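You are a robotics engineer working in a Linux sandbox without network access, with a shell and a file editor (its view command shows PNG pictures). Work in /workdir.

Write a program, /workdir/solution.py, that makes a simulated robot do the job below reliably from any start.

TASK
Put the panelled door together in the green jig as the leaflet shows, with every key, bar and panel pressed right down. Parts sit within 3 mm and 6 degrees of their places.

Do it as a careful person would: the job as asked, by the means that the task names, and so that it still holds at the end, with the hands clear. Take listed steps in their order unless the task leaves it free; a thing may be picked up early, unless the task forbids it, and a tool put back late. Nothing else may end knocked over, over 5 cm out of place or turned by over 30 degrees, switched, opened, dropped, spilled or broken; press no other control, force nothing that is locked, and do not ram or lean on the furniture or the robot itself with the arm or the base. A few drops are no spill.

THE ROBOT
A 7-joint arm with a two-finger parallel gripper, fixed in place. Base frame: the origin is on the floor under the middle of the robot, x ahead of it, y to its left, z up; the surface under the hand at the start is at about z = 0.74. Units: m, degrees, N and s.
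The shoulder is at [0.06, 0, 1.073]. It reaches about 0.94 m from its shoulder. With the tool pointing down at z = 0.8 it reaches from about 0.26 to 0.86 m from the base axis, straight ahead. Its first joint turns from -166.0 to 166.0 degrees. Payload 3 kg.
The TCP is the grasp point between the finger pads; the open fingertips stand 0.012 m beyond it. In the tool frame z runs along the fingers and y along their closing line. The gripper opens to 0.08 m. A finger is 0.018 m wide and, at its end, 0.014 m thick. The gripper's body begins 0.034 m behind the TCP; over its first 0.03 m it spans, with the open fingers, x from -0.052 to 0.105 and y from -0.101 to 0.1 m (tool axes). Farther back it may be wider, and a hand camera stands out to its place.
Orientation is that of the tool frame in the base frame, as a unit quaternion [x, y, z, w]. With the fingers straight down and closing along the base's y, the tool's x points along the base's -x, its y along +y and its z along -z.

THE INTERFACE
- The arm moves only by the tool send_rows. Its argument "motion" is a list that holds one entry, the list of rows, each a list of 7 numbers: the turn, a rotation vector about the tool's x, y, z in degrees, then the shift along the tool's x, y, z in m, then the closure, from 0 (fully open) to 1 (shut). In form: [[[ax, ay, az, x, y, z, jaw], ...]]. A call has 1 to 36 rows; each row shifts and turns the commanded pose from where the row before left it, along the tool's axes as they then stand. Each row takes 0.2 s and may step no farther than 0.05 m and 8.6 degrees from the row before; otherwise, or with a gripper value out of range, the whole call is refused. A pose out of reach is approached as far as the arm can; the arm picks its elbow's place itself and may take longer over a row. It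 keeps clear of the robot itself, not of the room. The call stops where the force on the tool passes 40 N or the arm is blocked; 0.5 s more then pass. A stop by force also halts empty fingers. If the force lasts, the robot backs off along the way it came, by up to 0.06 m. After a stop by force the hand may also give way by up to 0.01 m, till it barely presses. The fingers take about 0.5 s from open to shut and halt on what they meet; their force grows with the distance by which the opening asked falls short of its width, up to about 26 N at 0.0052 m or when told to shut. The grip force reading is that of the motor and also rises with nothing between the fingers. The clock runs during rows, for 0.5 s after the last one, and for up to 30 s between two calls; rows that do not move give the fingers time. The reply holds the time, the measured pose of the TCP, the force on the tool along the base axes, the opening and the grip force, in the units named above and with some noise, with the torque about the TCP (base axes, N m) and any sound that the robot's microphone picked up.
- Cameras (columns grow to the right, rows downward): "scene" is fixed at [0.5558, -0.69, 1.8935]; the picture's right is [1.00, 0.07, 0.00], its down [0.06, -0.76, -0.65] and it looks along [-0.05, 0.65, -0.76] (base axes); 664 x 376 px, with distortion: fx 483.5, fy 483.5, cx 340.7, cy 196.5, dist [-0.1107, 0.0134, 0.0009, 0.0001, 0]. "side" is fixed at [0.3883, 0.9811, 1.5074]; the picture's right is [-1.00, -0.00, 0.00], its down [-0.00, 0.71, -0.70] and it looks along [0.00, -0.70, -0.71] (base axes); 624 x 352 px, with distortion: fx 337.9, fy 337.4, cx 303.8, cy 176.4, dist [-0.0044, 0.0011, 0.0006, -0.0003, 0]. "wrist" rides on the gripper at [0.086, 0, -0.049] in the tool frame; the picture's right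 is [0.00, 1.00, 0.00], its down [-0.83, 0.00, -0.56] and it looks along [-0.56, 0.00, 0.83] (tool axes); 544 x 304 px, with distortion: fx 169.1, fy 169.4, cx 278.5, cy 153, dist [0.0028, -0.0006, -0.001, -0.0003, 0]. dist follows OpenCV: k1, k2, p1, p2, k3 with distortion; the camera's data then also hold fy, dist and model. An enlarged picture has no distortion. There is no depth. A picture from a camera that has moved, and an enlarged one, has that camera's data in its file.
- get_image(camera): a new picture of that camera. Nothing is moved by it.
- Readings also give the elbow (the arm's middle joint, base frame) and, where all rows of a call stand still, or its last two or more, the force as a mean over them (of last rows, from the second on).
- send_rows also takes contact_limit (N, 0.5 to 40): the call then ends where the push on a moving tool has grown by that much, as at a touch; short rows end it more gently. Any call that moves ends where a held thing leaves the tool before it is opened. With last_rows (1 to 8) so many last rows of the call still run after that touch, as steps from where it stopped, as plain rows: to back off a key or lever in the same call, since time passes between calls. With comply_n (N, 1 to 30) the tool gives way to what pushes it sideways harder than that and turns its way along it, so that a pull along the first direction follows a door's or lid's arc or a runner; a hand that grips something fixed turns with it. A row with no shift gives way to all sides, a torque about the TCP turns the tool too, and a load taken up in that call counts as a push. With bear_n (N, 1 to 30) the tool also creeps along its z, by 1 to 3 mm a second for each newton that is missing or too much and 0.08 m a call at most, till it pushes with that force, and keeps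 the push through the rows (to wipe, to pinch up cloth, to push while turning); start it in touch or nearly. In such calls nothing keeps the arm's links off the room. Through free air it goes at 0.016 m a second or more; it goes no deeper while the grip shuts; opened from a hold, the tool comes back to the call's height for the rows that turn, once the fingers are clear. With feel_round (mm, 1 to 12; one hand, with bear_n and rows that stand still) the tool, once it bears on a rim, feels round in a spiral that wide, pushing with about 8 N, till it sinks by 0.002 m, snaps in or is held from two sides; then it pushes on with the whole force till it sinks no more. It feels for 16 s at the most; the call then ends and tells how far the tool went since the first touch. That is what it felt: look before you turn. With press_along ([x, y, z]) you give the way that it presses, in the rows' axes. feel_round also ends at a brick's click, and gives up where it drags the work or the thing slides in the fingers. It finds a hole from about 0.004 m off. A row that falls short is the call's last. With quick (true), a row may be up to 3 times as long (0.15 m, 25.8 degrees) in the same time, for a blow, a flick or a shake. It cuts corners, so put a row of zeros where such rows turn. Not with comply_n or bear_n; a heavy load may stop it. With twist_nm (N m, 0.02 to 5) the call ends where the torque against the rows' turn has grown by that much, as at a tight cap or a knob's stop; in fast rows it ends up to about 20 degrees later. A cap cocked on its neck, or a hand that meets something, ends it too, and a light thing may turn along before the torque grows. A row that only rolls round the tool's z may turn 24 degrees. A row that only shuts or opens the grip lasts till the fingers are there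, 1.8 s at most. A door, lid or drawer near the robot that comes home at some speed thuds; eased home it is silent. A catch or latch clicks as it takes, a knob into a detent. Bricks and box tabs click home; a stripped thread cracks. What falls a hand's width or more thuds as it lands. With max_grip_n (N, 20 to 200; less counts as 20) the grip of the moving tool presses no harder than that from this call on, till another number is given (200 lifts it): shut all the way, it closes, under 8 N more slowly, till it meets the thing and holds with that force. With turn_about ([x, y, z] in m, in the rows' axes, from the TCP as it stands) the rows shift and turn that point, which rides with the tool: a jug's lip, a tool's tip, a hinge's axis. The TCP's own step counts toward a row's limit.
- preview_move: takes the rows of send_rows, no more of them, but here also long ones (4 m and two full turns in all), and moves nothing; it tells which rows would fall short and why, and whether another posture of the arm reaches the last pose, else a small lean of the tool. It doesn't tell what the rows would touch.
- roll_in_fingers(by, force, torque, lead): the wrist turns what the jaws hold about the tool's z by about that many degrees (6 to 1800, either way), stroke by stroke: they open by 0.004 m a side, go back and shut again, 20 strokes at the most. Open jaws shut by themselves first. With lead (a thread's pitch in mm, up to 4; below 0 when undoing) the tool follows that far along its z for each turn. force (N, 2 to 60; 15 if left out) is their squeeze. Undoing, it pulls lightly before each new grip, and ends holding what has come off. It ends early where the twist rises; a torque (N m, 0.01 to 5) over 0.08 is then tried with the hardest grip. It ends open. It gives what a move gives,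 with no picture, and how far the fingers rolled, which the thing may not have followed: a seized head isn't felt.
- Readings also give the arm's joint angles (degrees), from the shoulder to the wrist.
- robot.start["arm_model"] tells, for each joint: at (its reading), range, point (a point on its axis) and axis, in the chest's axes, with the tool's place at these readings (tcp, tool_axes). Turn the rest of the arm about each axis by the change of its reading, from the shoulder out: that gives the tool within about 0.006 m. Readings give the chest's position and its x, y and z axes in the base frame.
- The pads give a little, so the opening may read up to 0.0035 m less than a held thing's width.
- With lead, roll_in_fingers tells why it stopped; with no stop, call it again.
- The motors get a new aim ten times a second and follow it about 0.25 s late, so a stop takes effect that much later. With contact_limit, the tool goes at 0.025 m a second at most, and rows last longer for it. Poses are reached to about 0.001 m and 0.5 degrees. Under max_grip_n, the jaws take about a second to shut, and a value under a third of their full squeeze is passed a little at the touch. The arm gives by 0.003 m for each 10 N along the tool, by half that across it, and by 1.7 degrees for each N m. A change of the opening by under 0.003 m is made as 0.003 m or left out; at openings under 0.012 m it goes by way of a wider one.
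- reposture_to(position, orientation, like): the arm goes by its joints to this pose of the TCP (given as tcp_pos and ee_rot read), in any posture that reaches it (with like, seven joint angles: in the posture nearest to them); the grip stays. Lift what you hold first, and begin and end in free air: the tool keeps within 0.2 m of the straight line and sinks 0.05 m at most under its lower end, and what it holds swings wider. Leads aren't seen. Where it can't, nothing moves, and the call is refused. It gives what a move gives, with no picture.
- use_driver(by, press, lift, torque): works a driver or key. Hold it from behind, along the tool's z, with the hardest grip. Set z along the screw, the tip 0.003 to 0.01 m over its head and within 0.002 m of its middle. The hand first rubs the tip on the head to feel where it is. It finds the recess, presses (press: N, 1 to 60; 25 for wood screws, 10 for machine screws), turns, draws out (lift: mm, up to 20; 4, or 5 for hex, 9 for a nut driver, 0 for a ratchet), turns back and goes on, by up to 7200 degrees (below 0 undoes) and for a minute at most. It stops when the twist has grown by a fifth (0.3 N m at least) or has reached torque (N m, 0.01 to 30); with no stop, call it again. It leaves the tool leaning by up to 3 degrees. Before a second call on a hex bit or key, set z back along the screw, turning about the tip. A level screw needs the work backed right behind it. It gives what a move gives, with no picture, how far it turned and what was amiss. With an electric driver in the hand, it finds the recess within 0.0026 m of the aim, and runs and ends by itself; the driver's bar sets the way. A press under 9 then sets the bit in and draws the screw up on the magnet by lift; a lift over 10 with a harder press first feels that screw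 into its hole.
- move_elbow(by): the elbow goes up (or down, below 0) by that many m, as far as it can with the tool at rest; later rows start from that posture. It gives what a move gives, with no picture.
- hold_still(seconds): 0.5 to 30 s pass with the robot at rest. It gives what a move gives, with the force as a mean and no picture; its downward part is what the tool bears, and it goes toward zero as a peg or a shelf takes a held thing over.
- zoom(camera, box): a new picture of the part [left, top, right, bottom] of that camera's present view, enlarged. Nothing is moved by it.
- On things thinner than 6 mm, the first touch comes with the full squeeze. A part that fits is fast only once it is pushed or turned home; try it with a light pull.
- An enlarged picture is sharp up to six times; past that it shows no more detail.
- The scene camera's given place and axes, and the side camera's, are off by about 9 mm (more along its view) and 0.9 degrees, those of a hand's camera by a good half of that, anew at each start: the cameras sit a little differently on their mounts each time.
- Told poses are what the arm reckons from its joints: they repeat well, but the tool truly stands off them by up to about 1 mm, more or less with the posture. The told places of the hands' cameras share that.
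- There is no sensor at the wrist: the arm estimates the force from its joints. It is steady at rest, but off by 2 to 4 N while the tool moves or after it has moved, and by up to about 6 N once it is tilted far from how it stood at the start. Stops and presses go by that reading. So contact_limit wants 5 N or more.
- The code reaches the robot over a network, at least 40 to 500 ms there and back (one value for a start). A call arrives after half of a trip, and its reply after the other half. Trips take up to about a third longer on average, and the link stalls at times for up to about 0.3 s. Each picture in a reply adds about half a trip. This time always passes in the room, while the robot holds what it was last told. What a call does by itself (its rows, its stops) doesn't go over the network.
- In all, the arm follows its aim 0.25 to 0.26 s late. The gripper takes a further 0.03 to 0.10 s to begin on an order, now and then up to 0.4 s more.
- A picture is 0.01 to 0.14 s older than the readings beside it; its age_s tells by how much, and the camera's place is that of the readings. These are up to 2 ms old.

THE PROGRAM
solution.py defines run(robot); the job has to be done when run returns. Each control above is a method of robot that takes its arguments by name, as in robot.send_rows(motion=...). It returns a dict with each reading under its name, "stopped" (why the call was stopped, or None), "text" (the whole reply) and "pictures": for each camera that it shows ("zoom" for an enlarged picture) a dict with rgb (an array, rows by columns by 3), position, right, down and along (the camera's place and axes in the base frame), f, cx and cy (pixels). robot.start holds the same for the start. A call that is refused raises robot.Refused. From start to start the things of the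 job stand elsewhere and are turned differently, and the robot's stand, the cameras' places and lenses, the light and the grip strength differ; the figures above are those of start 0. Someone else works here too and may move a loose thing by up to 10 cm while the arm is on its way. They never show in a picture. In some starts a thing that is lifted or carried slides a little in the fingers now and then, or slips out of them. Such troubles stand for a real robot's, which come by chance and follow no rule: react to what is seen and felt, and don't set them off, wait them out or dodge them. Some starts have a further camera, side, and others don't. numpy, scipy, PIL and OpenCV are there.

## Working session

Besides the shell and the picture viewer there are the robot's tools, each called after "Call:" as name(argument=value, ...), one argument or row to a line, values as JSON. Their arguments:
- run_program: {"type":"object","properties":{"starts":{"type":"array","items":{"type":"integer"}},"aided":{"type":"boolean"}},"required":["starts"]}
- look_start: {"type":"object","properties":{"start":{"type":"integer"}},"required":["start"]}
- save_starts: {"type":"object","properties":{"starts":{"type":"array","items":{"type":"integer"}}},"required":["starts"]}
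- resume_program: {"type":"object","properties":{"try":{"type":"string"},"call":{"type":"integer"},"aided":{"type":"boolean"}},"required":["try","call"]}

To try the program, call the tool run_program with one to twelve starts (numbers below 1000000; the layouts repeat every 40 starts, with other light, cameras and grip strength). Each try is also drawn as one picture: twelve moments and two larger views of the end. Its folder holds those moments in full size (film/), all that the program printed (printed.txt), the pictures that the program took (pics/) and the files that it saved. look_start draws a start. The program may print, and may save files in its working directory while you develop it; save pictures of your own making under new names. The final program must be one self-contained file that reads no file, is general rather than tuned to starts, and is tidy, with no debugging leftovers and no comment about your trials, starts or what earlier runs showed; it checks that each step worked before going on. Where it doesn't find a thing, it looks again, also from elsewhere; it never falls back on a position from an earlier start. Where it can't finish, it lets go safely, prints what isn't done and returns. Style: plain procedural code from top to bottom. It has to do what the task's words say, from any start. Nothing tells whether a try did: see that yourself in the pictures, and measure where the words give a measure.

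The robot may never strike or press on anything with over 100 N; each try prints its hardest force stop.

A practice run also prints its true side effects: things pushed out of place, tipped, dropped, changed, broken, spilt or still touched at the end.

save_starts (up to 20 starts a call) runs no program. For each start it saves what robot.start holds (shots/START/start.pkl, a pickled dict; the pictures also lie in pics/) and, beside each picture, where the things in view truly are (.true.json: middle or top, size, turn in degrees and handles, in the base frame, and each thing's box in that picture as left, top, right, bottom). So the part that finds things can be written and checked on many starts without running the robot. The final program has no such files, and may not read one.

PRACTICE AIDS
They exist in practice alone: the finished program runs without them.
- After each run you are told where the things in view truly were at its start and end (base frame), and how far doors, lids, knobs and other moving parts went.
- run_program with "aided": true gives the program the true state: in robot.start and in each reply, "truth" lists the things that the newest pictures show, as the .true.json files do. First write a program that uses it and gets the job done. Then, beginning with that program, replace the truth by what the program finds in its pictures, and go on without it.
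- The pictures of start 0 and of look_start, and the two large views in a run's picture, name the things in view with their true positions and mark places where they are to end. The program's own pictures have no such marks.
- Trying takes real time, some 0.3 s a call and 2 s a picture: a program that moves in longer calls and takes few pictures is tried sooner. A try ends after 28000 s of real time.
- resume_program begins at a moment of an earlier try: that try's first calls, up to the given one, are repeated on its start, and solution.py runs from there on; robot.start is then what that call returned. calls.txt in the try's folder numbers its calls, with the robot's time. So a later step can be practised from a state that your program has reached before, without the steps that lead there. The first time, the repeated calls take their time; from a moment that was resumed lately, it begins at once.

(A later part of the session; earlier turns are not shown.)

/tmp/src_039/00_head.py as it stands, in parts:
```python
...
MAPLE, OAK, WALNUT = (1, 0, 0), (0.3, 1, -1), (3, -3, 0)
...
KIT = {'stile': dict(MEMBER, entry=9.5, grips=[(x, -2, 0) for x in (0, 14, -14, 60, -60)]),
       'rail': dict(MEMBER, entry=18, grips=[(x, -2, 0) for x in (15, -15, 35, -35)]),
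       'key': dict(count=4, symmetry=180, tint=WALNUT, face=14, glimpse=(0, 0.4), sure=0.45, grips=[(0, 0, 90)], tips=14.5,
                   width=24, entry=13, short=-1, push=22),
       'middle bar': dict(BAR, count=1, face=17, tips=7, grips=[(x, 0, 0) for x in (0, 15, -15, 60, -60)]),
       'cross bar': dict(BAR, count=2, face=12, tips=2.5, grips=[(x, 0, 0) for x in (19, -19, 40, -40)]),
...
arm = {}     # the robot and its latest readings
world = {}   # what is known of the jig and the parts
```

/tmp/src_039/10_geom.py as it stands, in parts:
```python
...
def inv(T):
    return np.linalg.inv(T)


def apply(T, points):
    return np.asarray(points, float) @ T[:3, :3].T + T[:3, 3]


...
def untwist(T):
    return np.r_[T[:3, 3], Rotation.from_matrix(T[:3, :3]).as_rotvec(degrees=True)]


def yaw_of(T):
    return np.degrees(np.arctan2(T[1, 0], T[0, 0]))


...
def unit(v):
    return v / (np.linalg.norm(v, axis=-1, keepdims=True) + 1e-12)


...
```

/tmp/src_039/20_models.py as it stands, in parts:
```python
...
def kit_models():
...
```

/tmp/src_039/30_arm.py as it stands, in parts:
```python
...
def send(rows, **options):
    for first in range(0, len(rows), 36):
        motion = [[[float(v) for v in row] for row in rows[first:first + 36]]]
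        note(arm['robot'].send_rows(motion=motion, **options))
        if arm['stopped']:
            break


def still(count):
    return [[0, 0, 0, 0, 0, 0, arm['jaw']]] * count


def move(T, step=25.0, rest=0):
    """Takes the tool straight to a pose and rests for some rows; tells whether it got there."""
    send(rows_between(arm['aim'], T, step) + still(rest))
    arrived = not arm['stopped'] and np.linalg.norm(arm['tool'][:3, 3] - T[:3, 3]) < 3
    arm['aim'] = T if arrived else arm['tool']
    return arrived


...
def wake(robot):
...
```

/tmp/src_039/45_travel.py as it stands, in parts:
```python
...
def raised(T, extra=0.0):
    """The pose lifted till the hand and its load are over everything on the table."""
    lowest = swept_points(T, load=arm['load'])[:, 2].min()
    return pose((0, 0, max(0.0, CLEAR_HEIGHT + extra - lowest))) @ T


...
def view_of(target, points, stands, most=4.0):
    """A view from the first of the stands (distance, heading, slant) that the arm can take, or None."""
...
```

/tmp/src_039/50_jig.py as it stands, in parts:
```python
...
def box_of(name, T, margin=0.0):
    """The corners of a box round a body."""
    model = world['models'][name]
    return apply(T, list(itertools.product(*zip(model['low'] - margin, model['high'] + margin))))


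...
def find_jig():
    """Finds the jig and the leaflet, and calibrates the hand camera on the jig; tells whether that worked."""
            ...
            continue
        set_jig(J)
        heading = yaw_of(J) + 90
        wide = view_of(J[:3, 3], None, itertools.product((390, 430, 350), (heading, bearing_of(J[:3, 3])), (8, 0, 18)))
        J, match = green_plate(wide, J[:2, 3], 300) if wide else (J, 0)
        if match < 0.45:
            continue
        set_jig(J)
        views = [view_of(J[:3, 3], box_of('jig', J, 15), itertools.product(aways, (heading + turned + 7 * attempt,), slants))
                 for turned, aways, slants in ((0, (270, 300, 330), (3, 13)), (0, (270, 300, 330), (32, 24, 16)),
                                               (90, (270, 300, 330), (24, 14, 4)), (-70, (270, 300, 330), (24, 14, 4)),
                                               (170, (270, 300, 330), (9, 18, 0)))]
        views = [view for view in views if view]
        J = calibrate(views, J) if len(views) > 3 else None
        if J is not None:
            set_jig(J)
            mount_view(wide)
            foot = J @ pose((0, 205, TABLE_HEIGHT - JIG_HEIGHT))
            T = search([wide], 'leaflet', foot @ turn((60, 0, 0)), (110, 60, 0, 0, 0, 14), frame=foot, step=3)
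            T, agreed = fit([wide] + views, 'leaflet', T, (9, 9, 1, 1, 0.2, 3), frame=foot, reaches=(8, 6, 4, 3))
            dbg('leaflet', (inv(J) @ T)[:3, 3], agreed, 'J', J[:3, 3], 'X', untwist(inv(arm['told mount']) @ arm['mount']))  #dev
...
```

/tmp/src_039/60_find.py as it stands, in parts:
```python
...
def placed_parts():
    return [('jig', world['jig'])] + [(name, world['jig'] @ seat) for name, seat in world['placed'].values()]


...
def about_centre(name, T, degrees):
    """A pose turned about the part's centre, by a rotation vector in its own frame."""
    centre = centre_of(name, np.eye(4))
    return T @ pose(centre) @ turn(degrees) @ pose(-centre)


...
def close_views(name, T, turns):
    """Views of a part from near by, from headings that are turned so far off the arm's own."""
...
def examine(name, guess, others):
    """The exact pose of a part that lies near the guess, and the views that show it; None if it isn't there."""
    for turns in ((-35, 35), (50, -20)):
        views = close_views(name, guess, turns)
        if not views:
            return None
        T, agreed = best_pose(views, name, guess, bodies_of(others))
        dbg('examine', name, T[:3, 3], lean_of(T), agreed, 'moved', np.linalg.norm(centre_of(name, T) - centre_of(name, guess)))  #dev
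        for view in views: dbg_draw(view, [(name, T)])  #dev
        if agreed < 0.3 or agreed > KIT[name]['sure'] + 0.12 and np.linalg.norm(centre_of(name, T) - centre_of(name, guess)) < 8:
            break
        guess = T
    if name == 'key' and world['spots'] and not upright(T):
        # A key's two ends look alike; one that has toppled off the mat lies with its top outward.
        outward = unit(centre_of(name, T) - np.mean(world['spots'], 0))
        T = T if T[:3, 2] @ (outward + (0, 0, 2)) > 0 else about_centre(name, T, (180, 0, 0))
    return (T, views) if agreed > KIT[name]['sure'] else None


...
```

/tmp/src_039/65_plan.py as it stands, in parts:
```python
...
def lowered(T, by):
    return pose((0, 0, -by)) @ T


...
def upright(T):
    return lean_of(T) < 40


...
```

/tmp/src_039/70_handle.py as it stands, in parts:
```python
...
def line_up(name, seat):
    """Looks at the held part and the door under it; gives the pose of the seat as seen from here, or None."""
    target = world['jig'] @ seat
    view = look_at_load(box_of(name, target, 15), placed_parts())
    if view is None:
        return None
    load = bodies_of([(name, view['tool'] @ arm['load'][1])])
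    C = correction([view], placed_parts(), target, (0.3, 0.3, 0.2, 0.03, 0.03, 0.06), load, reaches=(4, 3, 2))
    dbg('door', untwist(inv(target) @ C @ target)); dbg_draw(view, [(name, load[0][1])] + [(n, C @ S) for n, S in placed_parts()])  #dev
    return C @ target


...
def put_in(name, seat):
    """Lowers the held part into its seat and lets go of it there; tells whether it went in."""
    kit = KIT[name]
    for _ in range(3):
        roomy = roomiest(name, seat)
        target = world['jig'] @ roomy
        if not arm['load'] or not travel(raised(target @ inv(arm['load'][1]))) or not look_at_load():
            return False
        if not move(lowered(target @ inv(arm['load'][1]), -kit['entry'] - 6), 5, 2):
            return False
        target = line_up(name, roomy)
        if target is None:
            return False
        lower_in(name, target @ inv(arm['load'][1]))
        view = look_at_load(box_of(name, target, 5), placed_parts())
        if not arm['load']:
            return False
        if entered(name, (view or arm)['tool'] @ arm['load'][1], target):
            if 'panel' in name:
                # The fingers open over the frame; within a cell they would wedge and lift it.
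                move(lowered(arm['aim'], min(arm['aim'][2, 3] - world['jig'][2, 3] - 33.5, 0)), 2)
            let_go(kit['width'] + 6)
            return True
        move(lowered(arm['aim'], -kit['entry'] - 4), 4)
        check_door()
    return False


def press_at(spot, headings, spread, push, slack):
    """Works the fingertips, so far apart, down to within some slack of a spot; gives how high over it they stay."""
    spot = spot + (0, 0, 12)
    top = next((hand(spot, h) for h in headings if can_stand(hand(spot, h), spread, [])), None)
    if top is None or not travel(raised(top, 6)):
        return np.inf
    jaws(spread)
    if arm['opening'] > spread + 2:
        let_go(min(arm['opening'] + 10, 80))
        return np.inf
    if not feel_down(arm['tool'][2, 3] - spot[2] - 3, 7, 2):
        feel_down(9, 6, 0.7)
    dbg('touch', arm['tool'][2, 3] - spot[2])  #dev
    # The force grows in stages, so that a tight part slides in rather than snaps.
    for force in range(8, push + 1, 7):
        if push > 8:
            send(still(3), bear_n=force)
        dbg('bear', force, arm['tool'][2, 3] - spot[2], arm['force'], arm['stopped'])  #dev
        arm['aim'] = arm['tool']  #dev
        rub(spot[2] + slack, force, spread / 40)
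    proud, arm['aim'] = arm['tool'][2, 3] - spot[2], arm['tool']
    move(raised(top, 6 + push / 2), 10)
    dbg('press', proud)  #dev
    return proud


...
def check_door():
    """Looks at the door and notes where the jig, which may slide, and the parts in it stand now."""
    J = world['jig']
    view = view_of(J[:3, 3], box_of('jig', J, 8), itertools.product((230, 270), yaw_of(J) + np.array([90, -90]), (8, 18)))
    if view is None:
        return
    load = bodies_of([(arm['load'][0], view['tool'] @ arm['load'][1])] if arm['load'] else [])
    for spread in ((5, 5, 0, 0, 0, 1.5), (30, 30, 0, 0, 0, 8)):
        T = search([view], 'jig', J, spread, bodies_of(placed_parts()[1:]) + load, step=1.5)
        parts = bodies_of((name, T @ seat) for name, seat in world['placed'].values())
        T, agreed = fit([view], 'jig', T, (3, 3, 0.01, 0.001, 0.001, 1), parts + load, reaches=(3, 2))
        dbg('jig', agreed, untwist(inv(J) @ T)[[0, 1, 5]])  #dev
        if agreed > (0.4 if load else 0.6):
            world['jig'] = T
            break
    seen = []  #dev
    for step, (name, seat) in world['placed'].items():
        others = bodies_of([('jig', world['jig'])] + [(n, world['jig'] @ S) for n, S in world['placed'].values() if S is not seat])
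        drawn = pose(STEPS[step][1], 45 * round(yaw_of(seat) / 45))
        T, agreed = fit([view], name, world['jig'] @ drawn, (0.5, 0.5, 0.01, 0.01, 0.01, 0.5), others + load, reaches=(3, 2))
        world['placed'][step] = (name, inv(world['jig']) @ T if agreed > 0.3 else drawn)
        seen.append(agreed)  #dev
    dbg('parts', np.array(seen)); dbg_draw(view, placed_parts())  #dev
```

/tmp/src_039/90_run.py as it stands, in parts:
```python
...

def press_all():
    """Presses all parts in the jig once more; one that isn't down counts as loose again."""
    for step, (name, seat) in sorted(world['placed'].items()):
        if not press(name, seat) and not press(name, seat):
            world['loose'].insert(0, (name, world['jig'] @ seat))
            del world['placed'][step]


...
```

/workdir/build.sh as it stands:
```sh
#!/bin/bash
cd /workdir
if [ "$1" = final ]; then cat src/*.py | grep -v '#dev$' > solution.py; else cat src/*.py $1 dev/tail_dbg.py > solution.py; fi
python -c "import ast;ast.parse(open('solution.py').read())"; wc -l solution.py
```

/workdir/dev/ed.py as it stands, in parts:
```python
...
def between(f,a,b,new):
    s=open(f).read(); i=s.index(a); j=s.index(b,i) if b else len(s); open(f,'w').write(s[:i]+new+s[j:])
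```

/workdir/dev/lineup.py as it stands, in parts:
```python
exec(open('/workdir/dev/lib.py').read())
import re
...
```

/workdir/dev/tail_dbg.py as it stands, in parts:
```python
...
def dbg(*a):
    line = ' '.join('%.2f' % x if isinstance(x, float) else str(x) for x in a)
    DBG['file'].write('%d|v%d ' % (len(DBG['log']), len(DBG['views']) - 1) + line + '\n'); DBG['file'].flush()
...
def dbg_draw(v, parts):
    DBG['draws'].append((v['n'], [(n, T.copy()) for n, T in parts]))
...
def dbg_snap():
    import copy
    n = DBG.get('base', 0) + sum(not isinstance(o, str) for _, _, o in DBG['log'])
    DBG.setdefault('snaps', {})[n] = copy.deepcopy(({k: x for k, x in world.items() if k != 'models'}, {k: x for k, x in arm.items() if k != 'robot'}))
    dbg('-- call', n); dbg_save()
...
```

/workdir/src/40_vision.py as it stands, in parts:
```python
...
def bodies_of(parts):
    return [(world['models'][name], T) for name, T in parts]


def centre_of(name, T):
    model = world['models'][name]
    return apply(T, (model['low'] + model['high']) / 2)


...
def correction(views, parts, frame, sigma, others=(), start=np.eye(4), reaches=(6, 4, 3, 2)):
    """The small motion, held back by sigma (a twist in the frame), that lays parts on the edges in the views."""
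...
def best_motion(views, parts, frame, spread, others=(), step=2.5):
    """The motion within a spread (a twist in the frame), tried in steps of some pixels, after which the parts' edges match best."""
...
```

```bash
cd /workdir; cat > /tmp/e.py <<'E'
import sys; sys.path.insert(0,'/workdir/dev'); from ed import *
f='src/70_handle.py'
sub(f,'''    C = correction([view], placed_parts(), target, (0.3, 0.3, 0.2, 0.03, 0.03, 0.06), load, reaches=(4, 3, 2))
''','''    C = best_motion([view], placed_parts(), target, (4, 4, 0, 0, 0, 0), load, 1.5)
    door = [(part, C @ T) for part, T in placed_parts()]
    C = correction([view], door, target, (0.3, 0.3, 0.2, 0.03, 0.03, 0.06), load, reaches=(4, 3, 2)) @ C
''')
sub(f,'''            if 'panel' in name:
                # The fingers open over the frame; within a cell they would wedge and lift it.
                move(lowered(arm['aim'], min(arm['aim'][2, 3] - world['jig'][2, 3] - 33.5, 0)), 2)
''','''            # The fingers open over the frame; within a panel's cell they would wedge and lift it.
            for _ in range(3 * ('panel' in name)):
                over = arm['tool'][2, 3] - world['jig'][2, 3] - 33.5
                if over < -0.8:
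                    move(lowered(arm['aim'], over), 2, 1)
''')
sub(f,'''        arm['aim'] = arm['tool']  #dev
''','')
sub(f,'''    proud, arm['aim'] = arm['tool'][2, 3] - spot[2], arm['tool']
    move(raised(top, 6 + push / 2), 10)
''','''    proud = arm['tool'][2, 3] - spot[2]
    if push > 8:
        send(still(3), bear_n=4)
    arm['aim'] = arm['tool']
    move(raised(top, 10), 10)
''')
sub(f,'''    """Looks at the door and notes where the jig, which may slide, and the parts in it stand now."""''',
'''    """Looks at the door and notes where the jig, which may slide, and the parts in it stand now.

    Gives the steps whose stile, rail or bar doesn't look as it should."""''')
sub(f,'''    if view is None:
        return
    load = bodies_of([(arm['load'][0]''','''    if view is None:
        return []
    load = bodies_of([(arm['load'][0]''')
sub(f,'''    seen = []  #dev
''','''    doubtful = []
    seen = []  #dev
''')
sub(f,'''        seen.append(agreed)  #dev
    dbg('parts', np.array(seen)); dbg_draw(view, placed_parts())  #dev
''','''        doubtful += [step] * (KIT[name]['tint'] == MAPLE and agreed < 0.45)
        seen.append(agreed)  #dev
    dbg('parts', np.array(seen), doubtful); dbg_draw(view, placed_parts())  #dev
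    return doubtful
''')
f='src/90_run.py'
sub(f,'''    check_door()
    return True


def press_all():
    """Presses all parts in the jig once more; one that isn't down counts as loose again."""
    for step, (name, seat) in sorted(world['placed'].items()):
''','''    press_again(check_door())
    return True


def press_again(steps):
    """Presses the parts of these steps once more; one that isn't down counts as loose again."""
    for step in sorted(steps):
        name, seat = world['placed'][step]
''')
sub(f,'press_all()',"press_again(world['placed'])")
f='src/60_find.py'
sub(f,'''    for turns in ((-35, 35), (50, -20)):
        views = close_views(name, guess, turns)''','''    top = None if upright(guess) else guess[:3, 2]
    for turns in ((-35, 35), (50, -20)):
        views = close_views(name, guess, turns)''')
sub(f,'''        outward = unit(centre_of(name, T) - np.mean(world['spots'], 0))
        T = T if T[:3, 2] @ (outward + (0, 0, 2)) > 0 else about_centre(name, T, (180, 0, 0))
''','''        top = unit(centre_of(name, T) - np.mean(world['spots'], 0)) if top is None else top
        T = T if T[:3, 2] @ (top + (0, 0, 2)) > 0 else about_centre(name, T, (180, 0, 0))
''')
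f='src/50_jig.py'
between(f,"        views = [view_of(J[:3, 3], box_of('jig', J, 15)","        views = [view for view",'''        stands = ((-110, 0, (6, 16)), (110, 0, (6, 16)), (0, 0, (3, 13)), (0, 0, (32, 24, 16)), (0, 90, (24, 14, 4)),
                  (0, -70, (24, 14, 4)), (0, 170, (9, 18, 0)))
        views = [view_of(apply(J, (along, 0, 0)), box_of('jig', J, 15),
                         itertools.product((270, 300, 330), [heading + turned + 7 * attempt], slants))
                 for along, turned, slants in stands]
''')
E
python /tmp/e.py; cat > /tmp/tail_cal.py <<'E'


def run(robot):
    wake(robot)
    world.update(models=kit_models(), placed={}, loose=[], absent=[], spots=[], touches=[])
    print(find_jig())
    J = world['jig']; print('J', J[:3, 3], yaw_of(J), 'X', untwist(inv(arm['told mount']) @ arm['mount']))
    dbg_snap()
E
./build.sh /tmp/tail_cal.py; python - <<'E'
import pickle
D=pickle.load(open('/workdir/runs/039_start42/dbg.pkl','rb'))
t=D['start']['truth']; t=t['things'] if isinstance(t,dict) else t
print([x for x in t if 'jig' in x['name']])
E
```

```text
1550 solution.py
[]
```

Call:
run_program(
  starts=[42,47,2,5,7,73],
)

```text
start 42: the program ran to its end; ended at 34 s after 17 calls; force stops 0; side effects: none; picture: runs/040_start42/film.png
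truly, at the start (base frame, m): long mitred stile middle [0.234, 0.485, 0.757], turned 39.0 degrees; short mitred rail middle [0.353, 0.406, 0.757], turned 39.0 degrees; short cross bar middle [0.729, -0.033, 0.754], turned 47.0 degrees; long mitred stile middle [0.277, 0.432, 0.757], turned 39.0 degrees; short mitred rail middle [0.396, 0.354, 0.757], turned 39.0 degrees; short cross bar middle [0.758, -0.06, 0.754], turned 47.0 degrees; long middle bar middle [0.71, 0.012, 0.757], turned 47.0 degrees; walnut panel middle [0.77, -0.207, 0.758], turned -43.0 degrees; walnut panel middle [0.872, -0.096, 0.758], turned -43.0 degrees; oak panel middle [0.821, -0.152, 0.758], turned -43.0 degrees; oak panel middle [0.88, 0.021, 0.758], turned -43.0 degrees; walnut panel middle [0.922, -0.041, 0.758], turned -43.0 degrees; walnut panel middle [0.71, -0.165, 0.758], turned -43.0 degrees; butterfly key middle [0.201, 0.31, 0.76], turned 6.0 degrees; butterfly key middle [0.241, 0.26, 0.76], turned -15.0 degrees; butterfly key middle [0.251, 0.315, 0.76], turned -45.0 degrees
truly, at the end (base frame, m): long mitred stile middle [0.234, 0.485, 0.757], turned 39.0 degrees; short mitred rail middle [0.353, 0.406, 0.757], turned 39.0 degrees; short cross bar middle [0.729, -0.033, 0.754], turned 47.0 degrees; long mitred stile middle [0.277, 0.432, 0.757], turned 39.0 degrees; short mitred rail middle [0.396, 0.354, 0.757], turned 39.0 degrees; short cross bar middle [0.758, -0.06, 0.754], turned 47.0 degrees; long middle bar middle [0.71, 0.012, 0.757], turned 47.0 degrees; walnut panel middle [0.77, -0.207, 0.758], turned -43.0 degrees; walnut panel middle [0.872, -0.096, 0.758], turned -43.0 degrees; oak panel middle [0.821, -0.152, 0.758], turned -43.0 degrees; oak panel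 middle [0.88, 0.021, 0.758], turned -43.0 degrees; walnut panel middle [0.922, -0.041, 0.758], turned -43.0 degrees; walnut panel middle [0.71, -0.165, 0.758], turned -43.0 degrees; butterfly key middle [0.201, 0.31, 0.76], turned 6.0 degrees; butterfly key middle [0.241, 0.26, 0.76], turned -15.0 degrees; butterfly key middle [0.251, 0.315, 0.76], turned -45.0 degrees
True
J [533.38 195.43 753.89] -45.01260703780626 X [-3.76  3.93 -1.45  0.29 -0.4  -0.01]
real 26 s; cpu 5 s; MB 380 calls 17 placed 0

start 47: the program ran to its end; ended at 28 s after 17 calls; force stops 0; side effects: none; picture: runs/040_start47/film.png
truly, at the start (base frame, m): long mitred stile middle [0.503, 0.311, 0.757], turned -4.0 degrees; short mitred rail middle [0.493, 0.18, 0.757], turned -3.0 degrees; short cross bar middle [0.424, -0.421, 0.754], turned 0.0 degrees; long mitred stile middle [0.455, 0.25, 0.757], turned -3.0 degrees; short mitred rail middle [0.489, 0.112, 0.757], turned -3.0 degrees; short cross bar middle [0.424, -0.461, 0.754], turned 0.0 degrees; long middle bar middle [0.444, -0.377, 0.757], turned 0.0 degrees; walnut panel middle [0.324, -0.569, 0.758], turned -90.0 degrees; walnut panel middle [0.474, -0.569, 0.758], turned -90.0 degrees; oak panel middle [0.399, -0.569, 0.758], turned -90.0 degrees; oak panel middle [0.566, -0.495, 0.758], turned -90.0 degrees; walnut panel middle [0.549, -0.569, 0.758], turned -90.0 degrees; walnut panel middle [0.314, -0.497, 0.758], turned -90.0 degrees; butterfly key middle [0.319, 0.212, 0.76], turned 150.0 degrees; butterfly key middle [0.27, 0.146, 0.747], turned 81.0 degrees; butterfly key middle [0.356, 0.181, 0.76], turned -87.0 degrees
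truly, at the end (base frame, m): long mitred stile middle [0.503, 0.311, 0.757], turned -4.0 degrees; short mitred rail middle [0.493, 0.18, 0.757], turned -3.0 degrees; short cross bar middle [0.424, -0.421, 0.754], turned 0.0 degrees; long mitred stile middle [0.455, 0.25, 0.757], turned -3.0 degrees; short mitred rail middle [0.489, 0.112, 0.757], turned -3.0 degrees; short cross bar middle [0.424, -0.461, 0.754], turned 0.0 degrees; long middle bar middle [0.444, -0.377, 0.757], turned 0.0 degrees; walnut panel middle [0.324, -0.569, 0.758], turned -90.0 degrees; walnut panel middle [0.474, -0.569, 0.758], turned -90.0 degrees; oak panel middle [0.399, -0.569, 0.758], turned -90.0 degrees; oak panel middle [0.566, -0.495, 0.758], turned -90.0 degrees; walnut panel middle [0.549, -0.569, 0.758], turned -90.0 degrees; walnut panel middle [0.314, -0.497, 0.758], turned -90.0 degrees; butterfly key middle [0.319, 0.212, 0.76], turned 150.0 degrees; butterfly key middle [0.27, 0.146, 0.747], turned 81.0 degrees; butterfly key middle [0.356, 0.181, 0.76], turned -87.0 degrees
True
J [ 465.11 -139.39  753.56] -89.86982462556945 X [ 2.72  3.29 -4.36 -0.17  0.43 -0.48]
real 25 s; cpu 6 s; MB 380 calls 17 placed 0

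start 2: the program ran to its end; ended at 27 s after 17 calls; force stops 0; side effects: none; picture: runs/040_start2/film.png
truly, at the start (base frame, m): long mitred stile middle [0.234, 0.485, 0.757], turned 39.0 degrees; short mitred rail middle [0.353, 0.406, 0.757], turned 39.0 degrees; short cross bar middle [0.729, -0.033, 0.754], turned 47.0 degrees; long mitred stile middle [0.277, 0.432, 0.757], turned 39.0 degrees; short mitred rail middle [0.396, 0.354, 0.757], turned 39.0 degrees; short cross bar middle [0.758, -0.06, 0.754], turned 47.0 degrees; long middle bar middle [0.71, 0.012, 0.757], turned 47.0 degrees; walnut panel middle [0.77, -0.207, 0.758], turned -43.0 degrees; walnut panel middle [0.872, -0.096, 0.758], turned -43.0 degrees; oak panel middle [0.821, -0.152, 0.758], turned -43.0 degrees; oak panel middle [0.88, 0.021, 0.758], turned -43.0 degrees; walnut panel middle [0.922, -0.041, 0.758], turned -43.0 degrees; walnut panel middle [0.71, -0.165, 0.758], turned -43.0 degrees; butterfly key middle [0.201, 0.31, 0.76], turned 6.0 degrees; butterfly key middle [0.241, 0.26, 0.76], turned -15.0 degrees; butterfly key middle [0.251, 0.315, 0.76], turned -45.0 degrees
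truly, at the end (base frame, m): long mitred stile middle [0.234, 0.485, 0.757], turned 39.0 degrees; short mitred rail middle [0.353, 0.406, 0.757], turned 39.0 degrees; short cross bar middle [0.729, -0.033, 0.754], turned 47.0 degrees; long mitred stile middle [0.277, 0.432, 0.757], turned 39.0 degrees; short mitred rail middle [0.396, 0.354, 0.757], turned 39.0 degrees; short cross bar middle [0.758, -0.06, 0.754], turned 47.0 degrees; long middle bar middle [0.71, 0.012, 0.757], turned 47.0 degrees; walnut panel middle [0.77, -0.207, 0.758], turned -43.0 degrees; walnut panel middle [0.872, -0.096, 0.758], turned -43.0 degrees; oak panel middle [0.821, -0.152, 0.758], turned -43.0 degrees; oak panel middle [0.88, 0.021, 0.758], turned -43.0 degrees; walnut panel middle [0.922, -0.041, 0.758], turned -43.0 degrees; walnut panel middle [0.71, -0.165, 0.758], turned -43.0 degrees; butterfly key middle [0.201, 0.31, 0.76], turned 6.0 degrees; butterfly key middle [0.241, 0.26, 0.76], turned -15.0 degrees; butterfly key middle [0.251, 0.315, 0.76], turned -45.0 degrees
True
J [533.34 194.19 754.76] -45.03000035586187 X [ 2.5  -1.17  0.1  -0.18  0.38  0.46]
real 23 s; cpu 5 s; MB 379 calls 17 placed 0

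start 5: the program ran to its end; ended at 28 s after 17 calls; force stops 0; side effects: none; picture: runs/040_start5/film.png
truly, at the start (base frame, m): long mitred stile middle [0.171, 0.666, 0.757], turned 42.0 degrees; short mitred rail middle [0.292, 0.593, 0.757], turned 42.0 degrees; short cross bar middle [0.645, 0.16, 0.754], turned 46.0 degrees; long mitred stile middle [0.216, 0.616, 0.757], turned 42.0 degrees; short mitred rail middle [0.338, 0.542, 0.757], turned 42.0 degrees; short cross bar middle [0.674, 0.132, 0.754], turned 46.0 degrees; long middle bar middle [0.628, 0.205, 0.757], turned 46.0 degrees; walnut panel middle [0.682, -0.015, 0.758], turned -44.0 degrees; walnut panel middle [0.787, 0.093, 0.758], turned -44.0 degrees; oak panel middle [0.734, 0.039, 0.758], turned -44.0 degrees; oak panel middle [0.797, 0.211, 0.758], turned -44.0 degrees; walnut panel middle [0.839, 0.147, 0.758], turned -44.0 degrees; walnut panel middle [0.624, 0.028, 0.758], turned -44.0 degrees; butterfly key middle [0.16, 0.467, 0.76], turned -58.0 degrees; butterfly key middle [0.198, 0.425, 0.76], turned -50.0 degrees; butterfly key middle [0.194, 0.497, 0.76], turned -42.0 degrees
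truly, at the end (base frame, m): long mitred stile middle [0.171, 0.666, 0.757], turned 42.0 degrees; short mitred rail middle [0.292, 0.593, 0.757], turned 42.0 degrees; short cross bar middle [0.645, 0.16, 0.754], turned 46.0 degrees; long mitred stile middle [0.216, 0.616, 0.757], turned 42.0 degrees; short mitred rail middle [0.338, 0.542, 0.757], turned 42.0 degrees; short cross bar middle [0.674, 0.132, 0.754], turned 46.0 degrees; long middle bar middle [0.628, 0.205, 0.757], turned 46.0 degrees; walnut panel middle [0.682, -0.015, 0.758], turned -44.0 degrees; walnut panel middle [0.787, 0.093, 0.758], turned -44.0 degrees; oak panel middle [0.734, 0.039, 0.758], turned -44.0 degrees; oak panel middle [0.797, 0.211, 0.758], turned -44.0 degrees; walnut panel middle [0.839, 0.147, 0.758], turned -44.0 degrees; walnut panel middle [0.624, 0.028, 0.758], turned -44.0 degrees; butterfly key middle [0.16, 0.467, 0.76], turned -58.0 degrees; butterfly key middle [0.198, 0.425, 0.76], turned -50.0 degrees; butterfly key middle [0.194, 0.497, 0.76], turned -42.0 degrees
True
J [497.5  370.95 753.74] -44.92979448405158 X [ 4.33 -1.17 -5.07 -0.02  0.34  0.13]
real 22 s; cpu 5 s; MB 380 calls 17 placed 0

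start 7: the program ran to its end; ended at 27 s after 17 calls; force stops 0; side effects: none; picture: runs/040_start7/film.png
truly, at the start (base frame, m): long mitred stile middle [0.503, 0.311, 0.757], turned -4.0 degrees; short mitred rail middle [0.493, 0.18, 0.757], turned -3.0 degrees; short cross bar middle [0.424, -0.421, 0.754], turned 0.0 degrees; long mitred stile middle [0.455, 0.25, 0.757], turned -3.0 degrees; short mitred rail middle [0.489, 0.112, 0.757], turned -3.0 degrees; short cross bar middle [0.424, -0.461, 0.754], turned 0.0 degrees; long middle bar middle [0.444, -0.377, 0.757], turned 0.0 degrees; walnut panel middle [0.324, -0.569, 0.758], turned -90.0 degrees; walnut panel middle [0.474, -0.569, 0.758], turned -90.0 degrees; oak panel middle [0.399, -0.569, 0.758], turned -90.0 degrees; oak panel middle [0.566, -0.495, 0.758], turned -90.0 degrees; walnut panel middle [0.549, -0.569, 0.758], turned -90.0 degrees; walnut panel middle [0.314, -0.497, 0.758], turned -90.0 degrees; butterfly key middle [0.319, 0.212, 0.76], turned 150.0 degrees; butterfly key middle [0.27, 0.146, 0.747], turned 81.0 degrees; butterfly key middle [0.356, 0.181, 0.76], turned -87.0 degrees
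truly, at the end (base frame, m): long mitred stile middle [0.503, 0.311, 0.757], turned -4.0 degrees; short mitred rail middle [0.493, 0.18, 0.757], turned -3.0 degrees; short cross bar middle [0.424, -0.421, 0.754], turned 0.0 degrees; long mitred stile middle [0.455, 0.25, 0.757], turned -3.0 degrees; short mitred rail middle [0.489, 0.112, 0.757], turned -3.0 degrees; short cross bar middle [0.424, -0.461, 0.754], turned 0.0 degrees; long middle bar middle [0.444, -0.377, 0.757], turned 0.0 degrees; walnut panel middle [0.324, -0.569, 0.758], turned -90.0 degrees; walnut panel middle [0.474, -0.569, 0.758], turned -90.0 degrees; oak panel middle [0.399, -0.569, 0.758], turned -90.0 degrees; oak panel middle [0.566, -0.495, 0.758], turned -90.0 degrees; walnut panel middle [0.549, -0.569, 0.758], turned -90.0 degrees; walnut panel middle [0.314, -0.497, 0.758], turned -90.0 degrees; butterfly key middle [0.319, 0.212, 0.76], turned 150.0 degrees; butterfly key middle [0.27, 0.146, 0.747], turned 81.0 degrees; butterfly key middle [0.356, 0.181, 0.76], turned -87.0 degrees
True
J [ 464.93 -140.24  753.82] -90.08047966437336 X [-0.15  1.51  6.26  0.18  0.38 -0.15]
real 21 s; cpu 5 s; MB 379 calls 17 placed 0

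start 73: the program ran to its end; ended at 28 s after 17 calls; force stops 0; side effects: none; picture: runs/040_start73/film.png
truly, at the start (base frame, m): long mitred stile middle [0.269, 0.588, 0.757], turned 46.0 degrees; short mitred rail middle [0.395, 0.523, 0.757], turned 46.0 degrees; short cross bar middle [0.739, 0.07, 0.754], turned 48.0 degrees; long mitred stile middle [0.317, 0.541, 0.757], turned 46.0 degrees; short mitred rail middle [0.444, 0.475, 0.757], turned 46.0 degrees; short cross bar middle [0.769, 0.043, 0.754], turned 48.0 degrees; long middle bar middle [0.72, 0.114, 0.757], turned 48.0 degrees; walnut panel middle [0.782, -0.104, 0.758], turned -42.0 degrees; walnut panel middle [0.883, 0.008, 0.758], turned -42.0 degrees; oak panel middle [0.832, -0.048, 0.758], turned -42.0 degrees; oak panel middle [0.89, 0.125, 0.758], turned -42.0 degrees; walnut panel middle [0.933, 0.063, 0.758], turned -42.0 degrees; walnut panel middle [0.722, -0.063, 0.758], turned -42.0 degrees; butterfly key middle [0.272, 0.389, 0.76], turned -54.0 degrees; butterfly key middle [0.296, 0.342, 0.76], turned -15.0 degrees; butterfly key middle [0.303, 0.421, 0.76], turned -38.0 degrees
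truly, at the end (base frame, m): long mitred stile middle [0.269, 0.588, 0.757], turned 46.0 degrees; short mitred rail middle [0.395, 0.523, 0.757], turned 46.0 degrees; short cross bar middle [0.739, 0.07, 0.754], turned 48.0 degrees; long mitred stile middle [0.317, 0.541, 0.757], turned 46.0 degrees; short mitred rail middle [0.444, 0.475, 0.757], turned 46.0 degrees; short cross bar middle [0.769, 0.043, 0.754], turned 48.0 degrees; long middle bar middle [0.72, 0.114, 0.757], turned 48.0 degrees; walnut panel middle [0.782, -0.104, 0.758], turned -42.0 degrees; walnut panel middle [0.883, 0.008, 0.758], turned -42.0 degrees; oak panel middle [0.832, -0.048, 0.758], turned -42.0 degrees; oak panel middle [0.89, 0.125, 0.758], turned -42.0 degrees; walnut panel middle [0.933, 0.063, 0.758], turned -42.0 degrees; walnut panel middle [0.722, -0.063, 0.758], turned -42.0 degrees; butterfly key middle [0.272, 0.389, 0.76], turned -54.0 degrees; butterfly key middle [0.296, 0.342, 0.76], turned -15.0 degrees; butterfly key middle [0.303, 0.421, 0.76], turned -38.0 degrees
True
J [569.37 300.93 753.65] -45.009979369637875 X [ 0.06 -1.19 -3.64  0.08  0.18 -0.21]
real 25 s; cpu 6 s; MB 380 calls 17 placed 0
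```

```bash
cd /workdir; ./build.sh
```

```text
1542 solution.py
```

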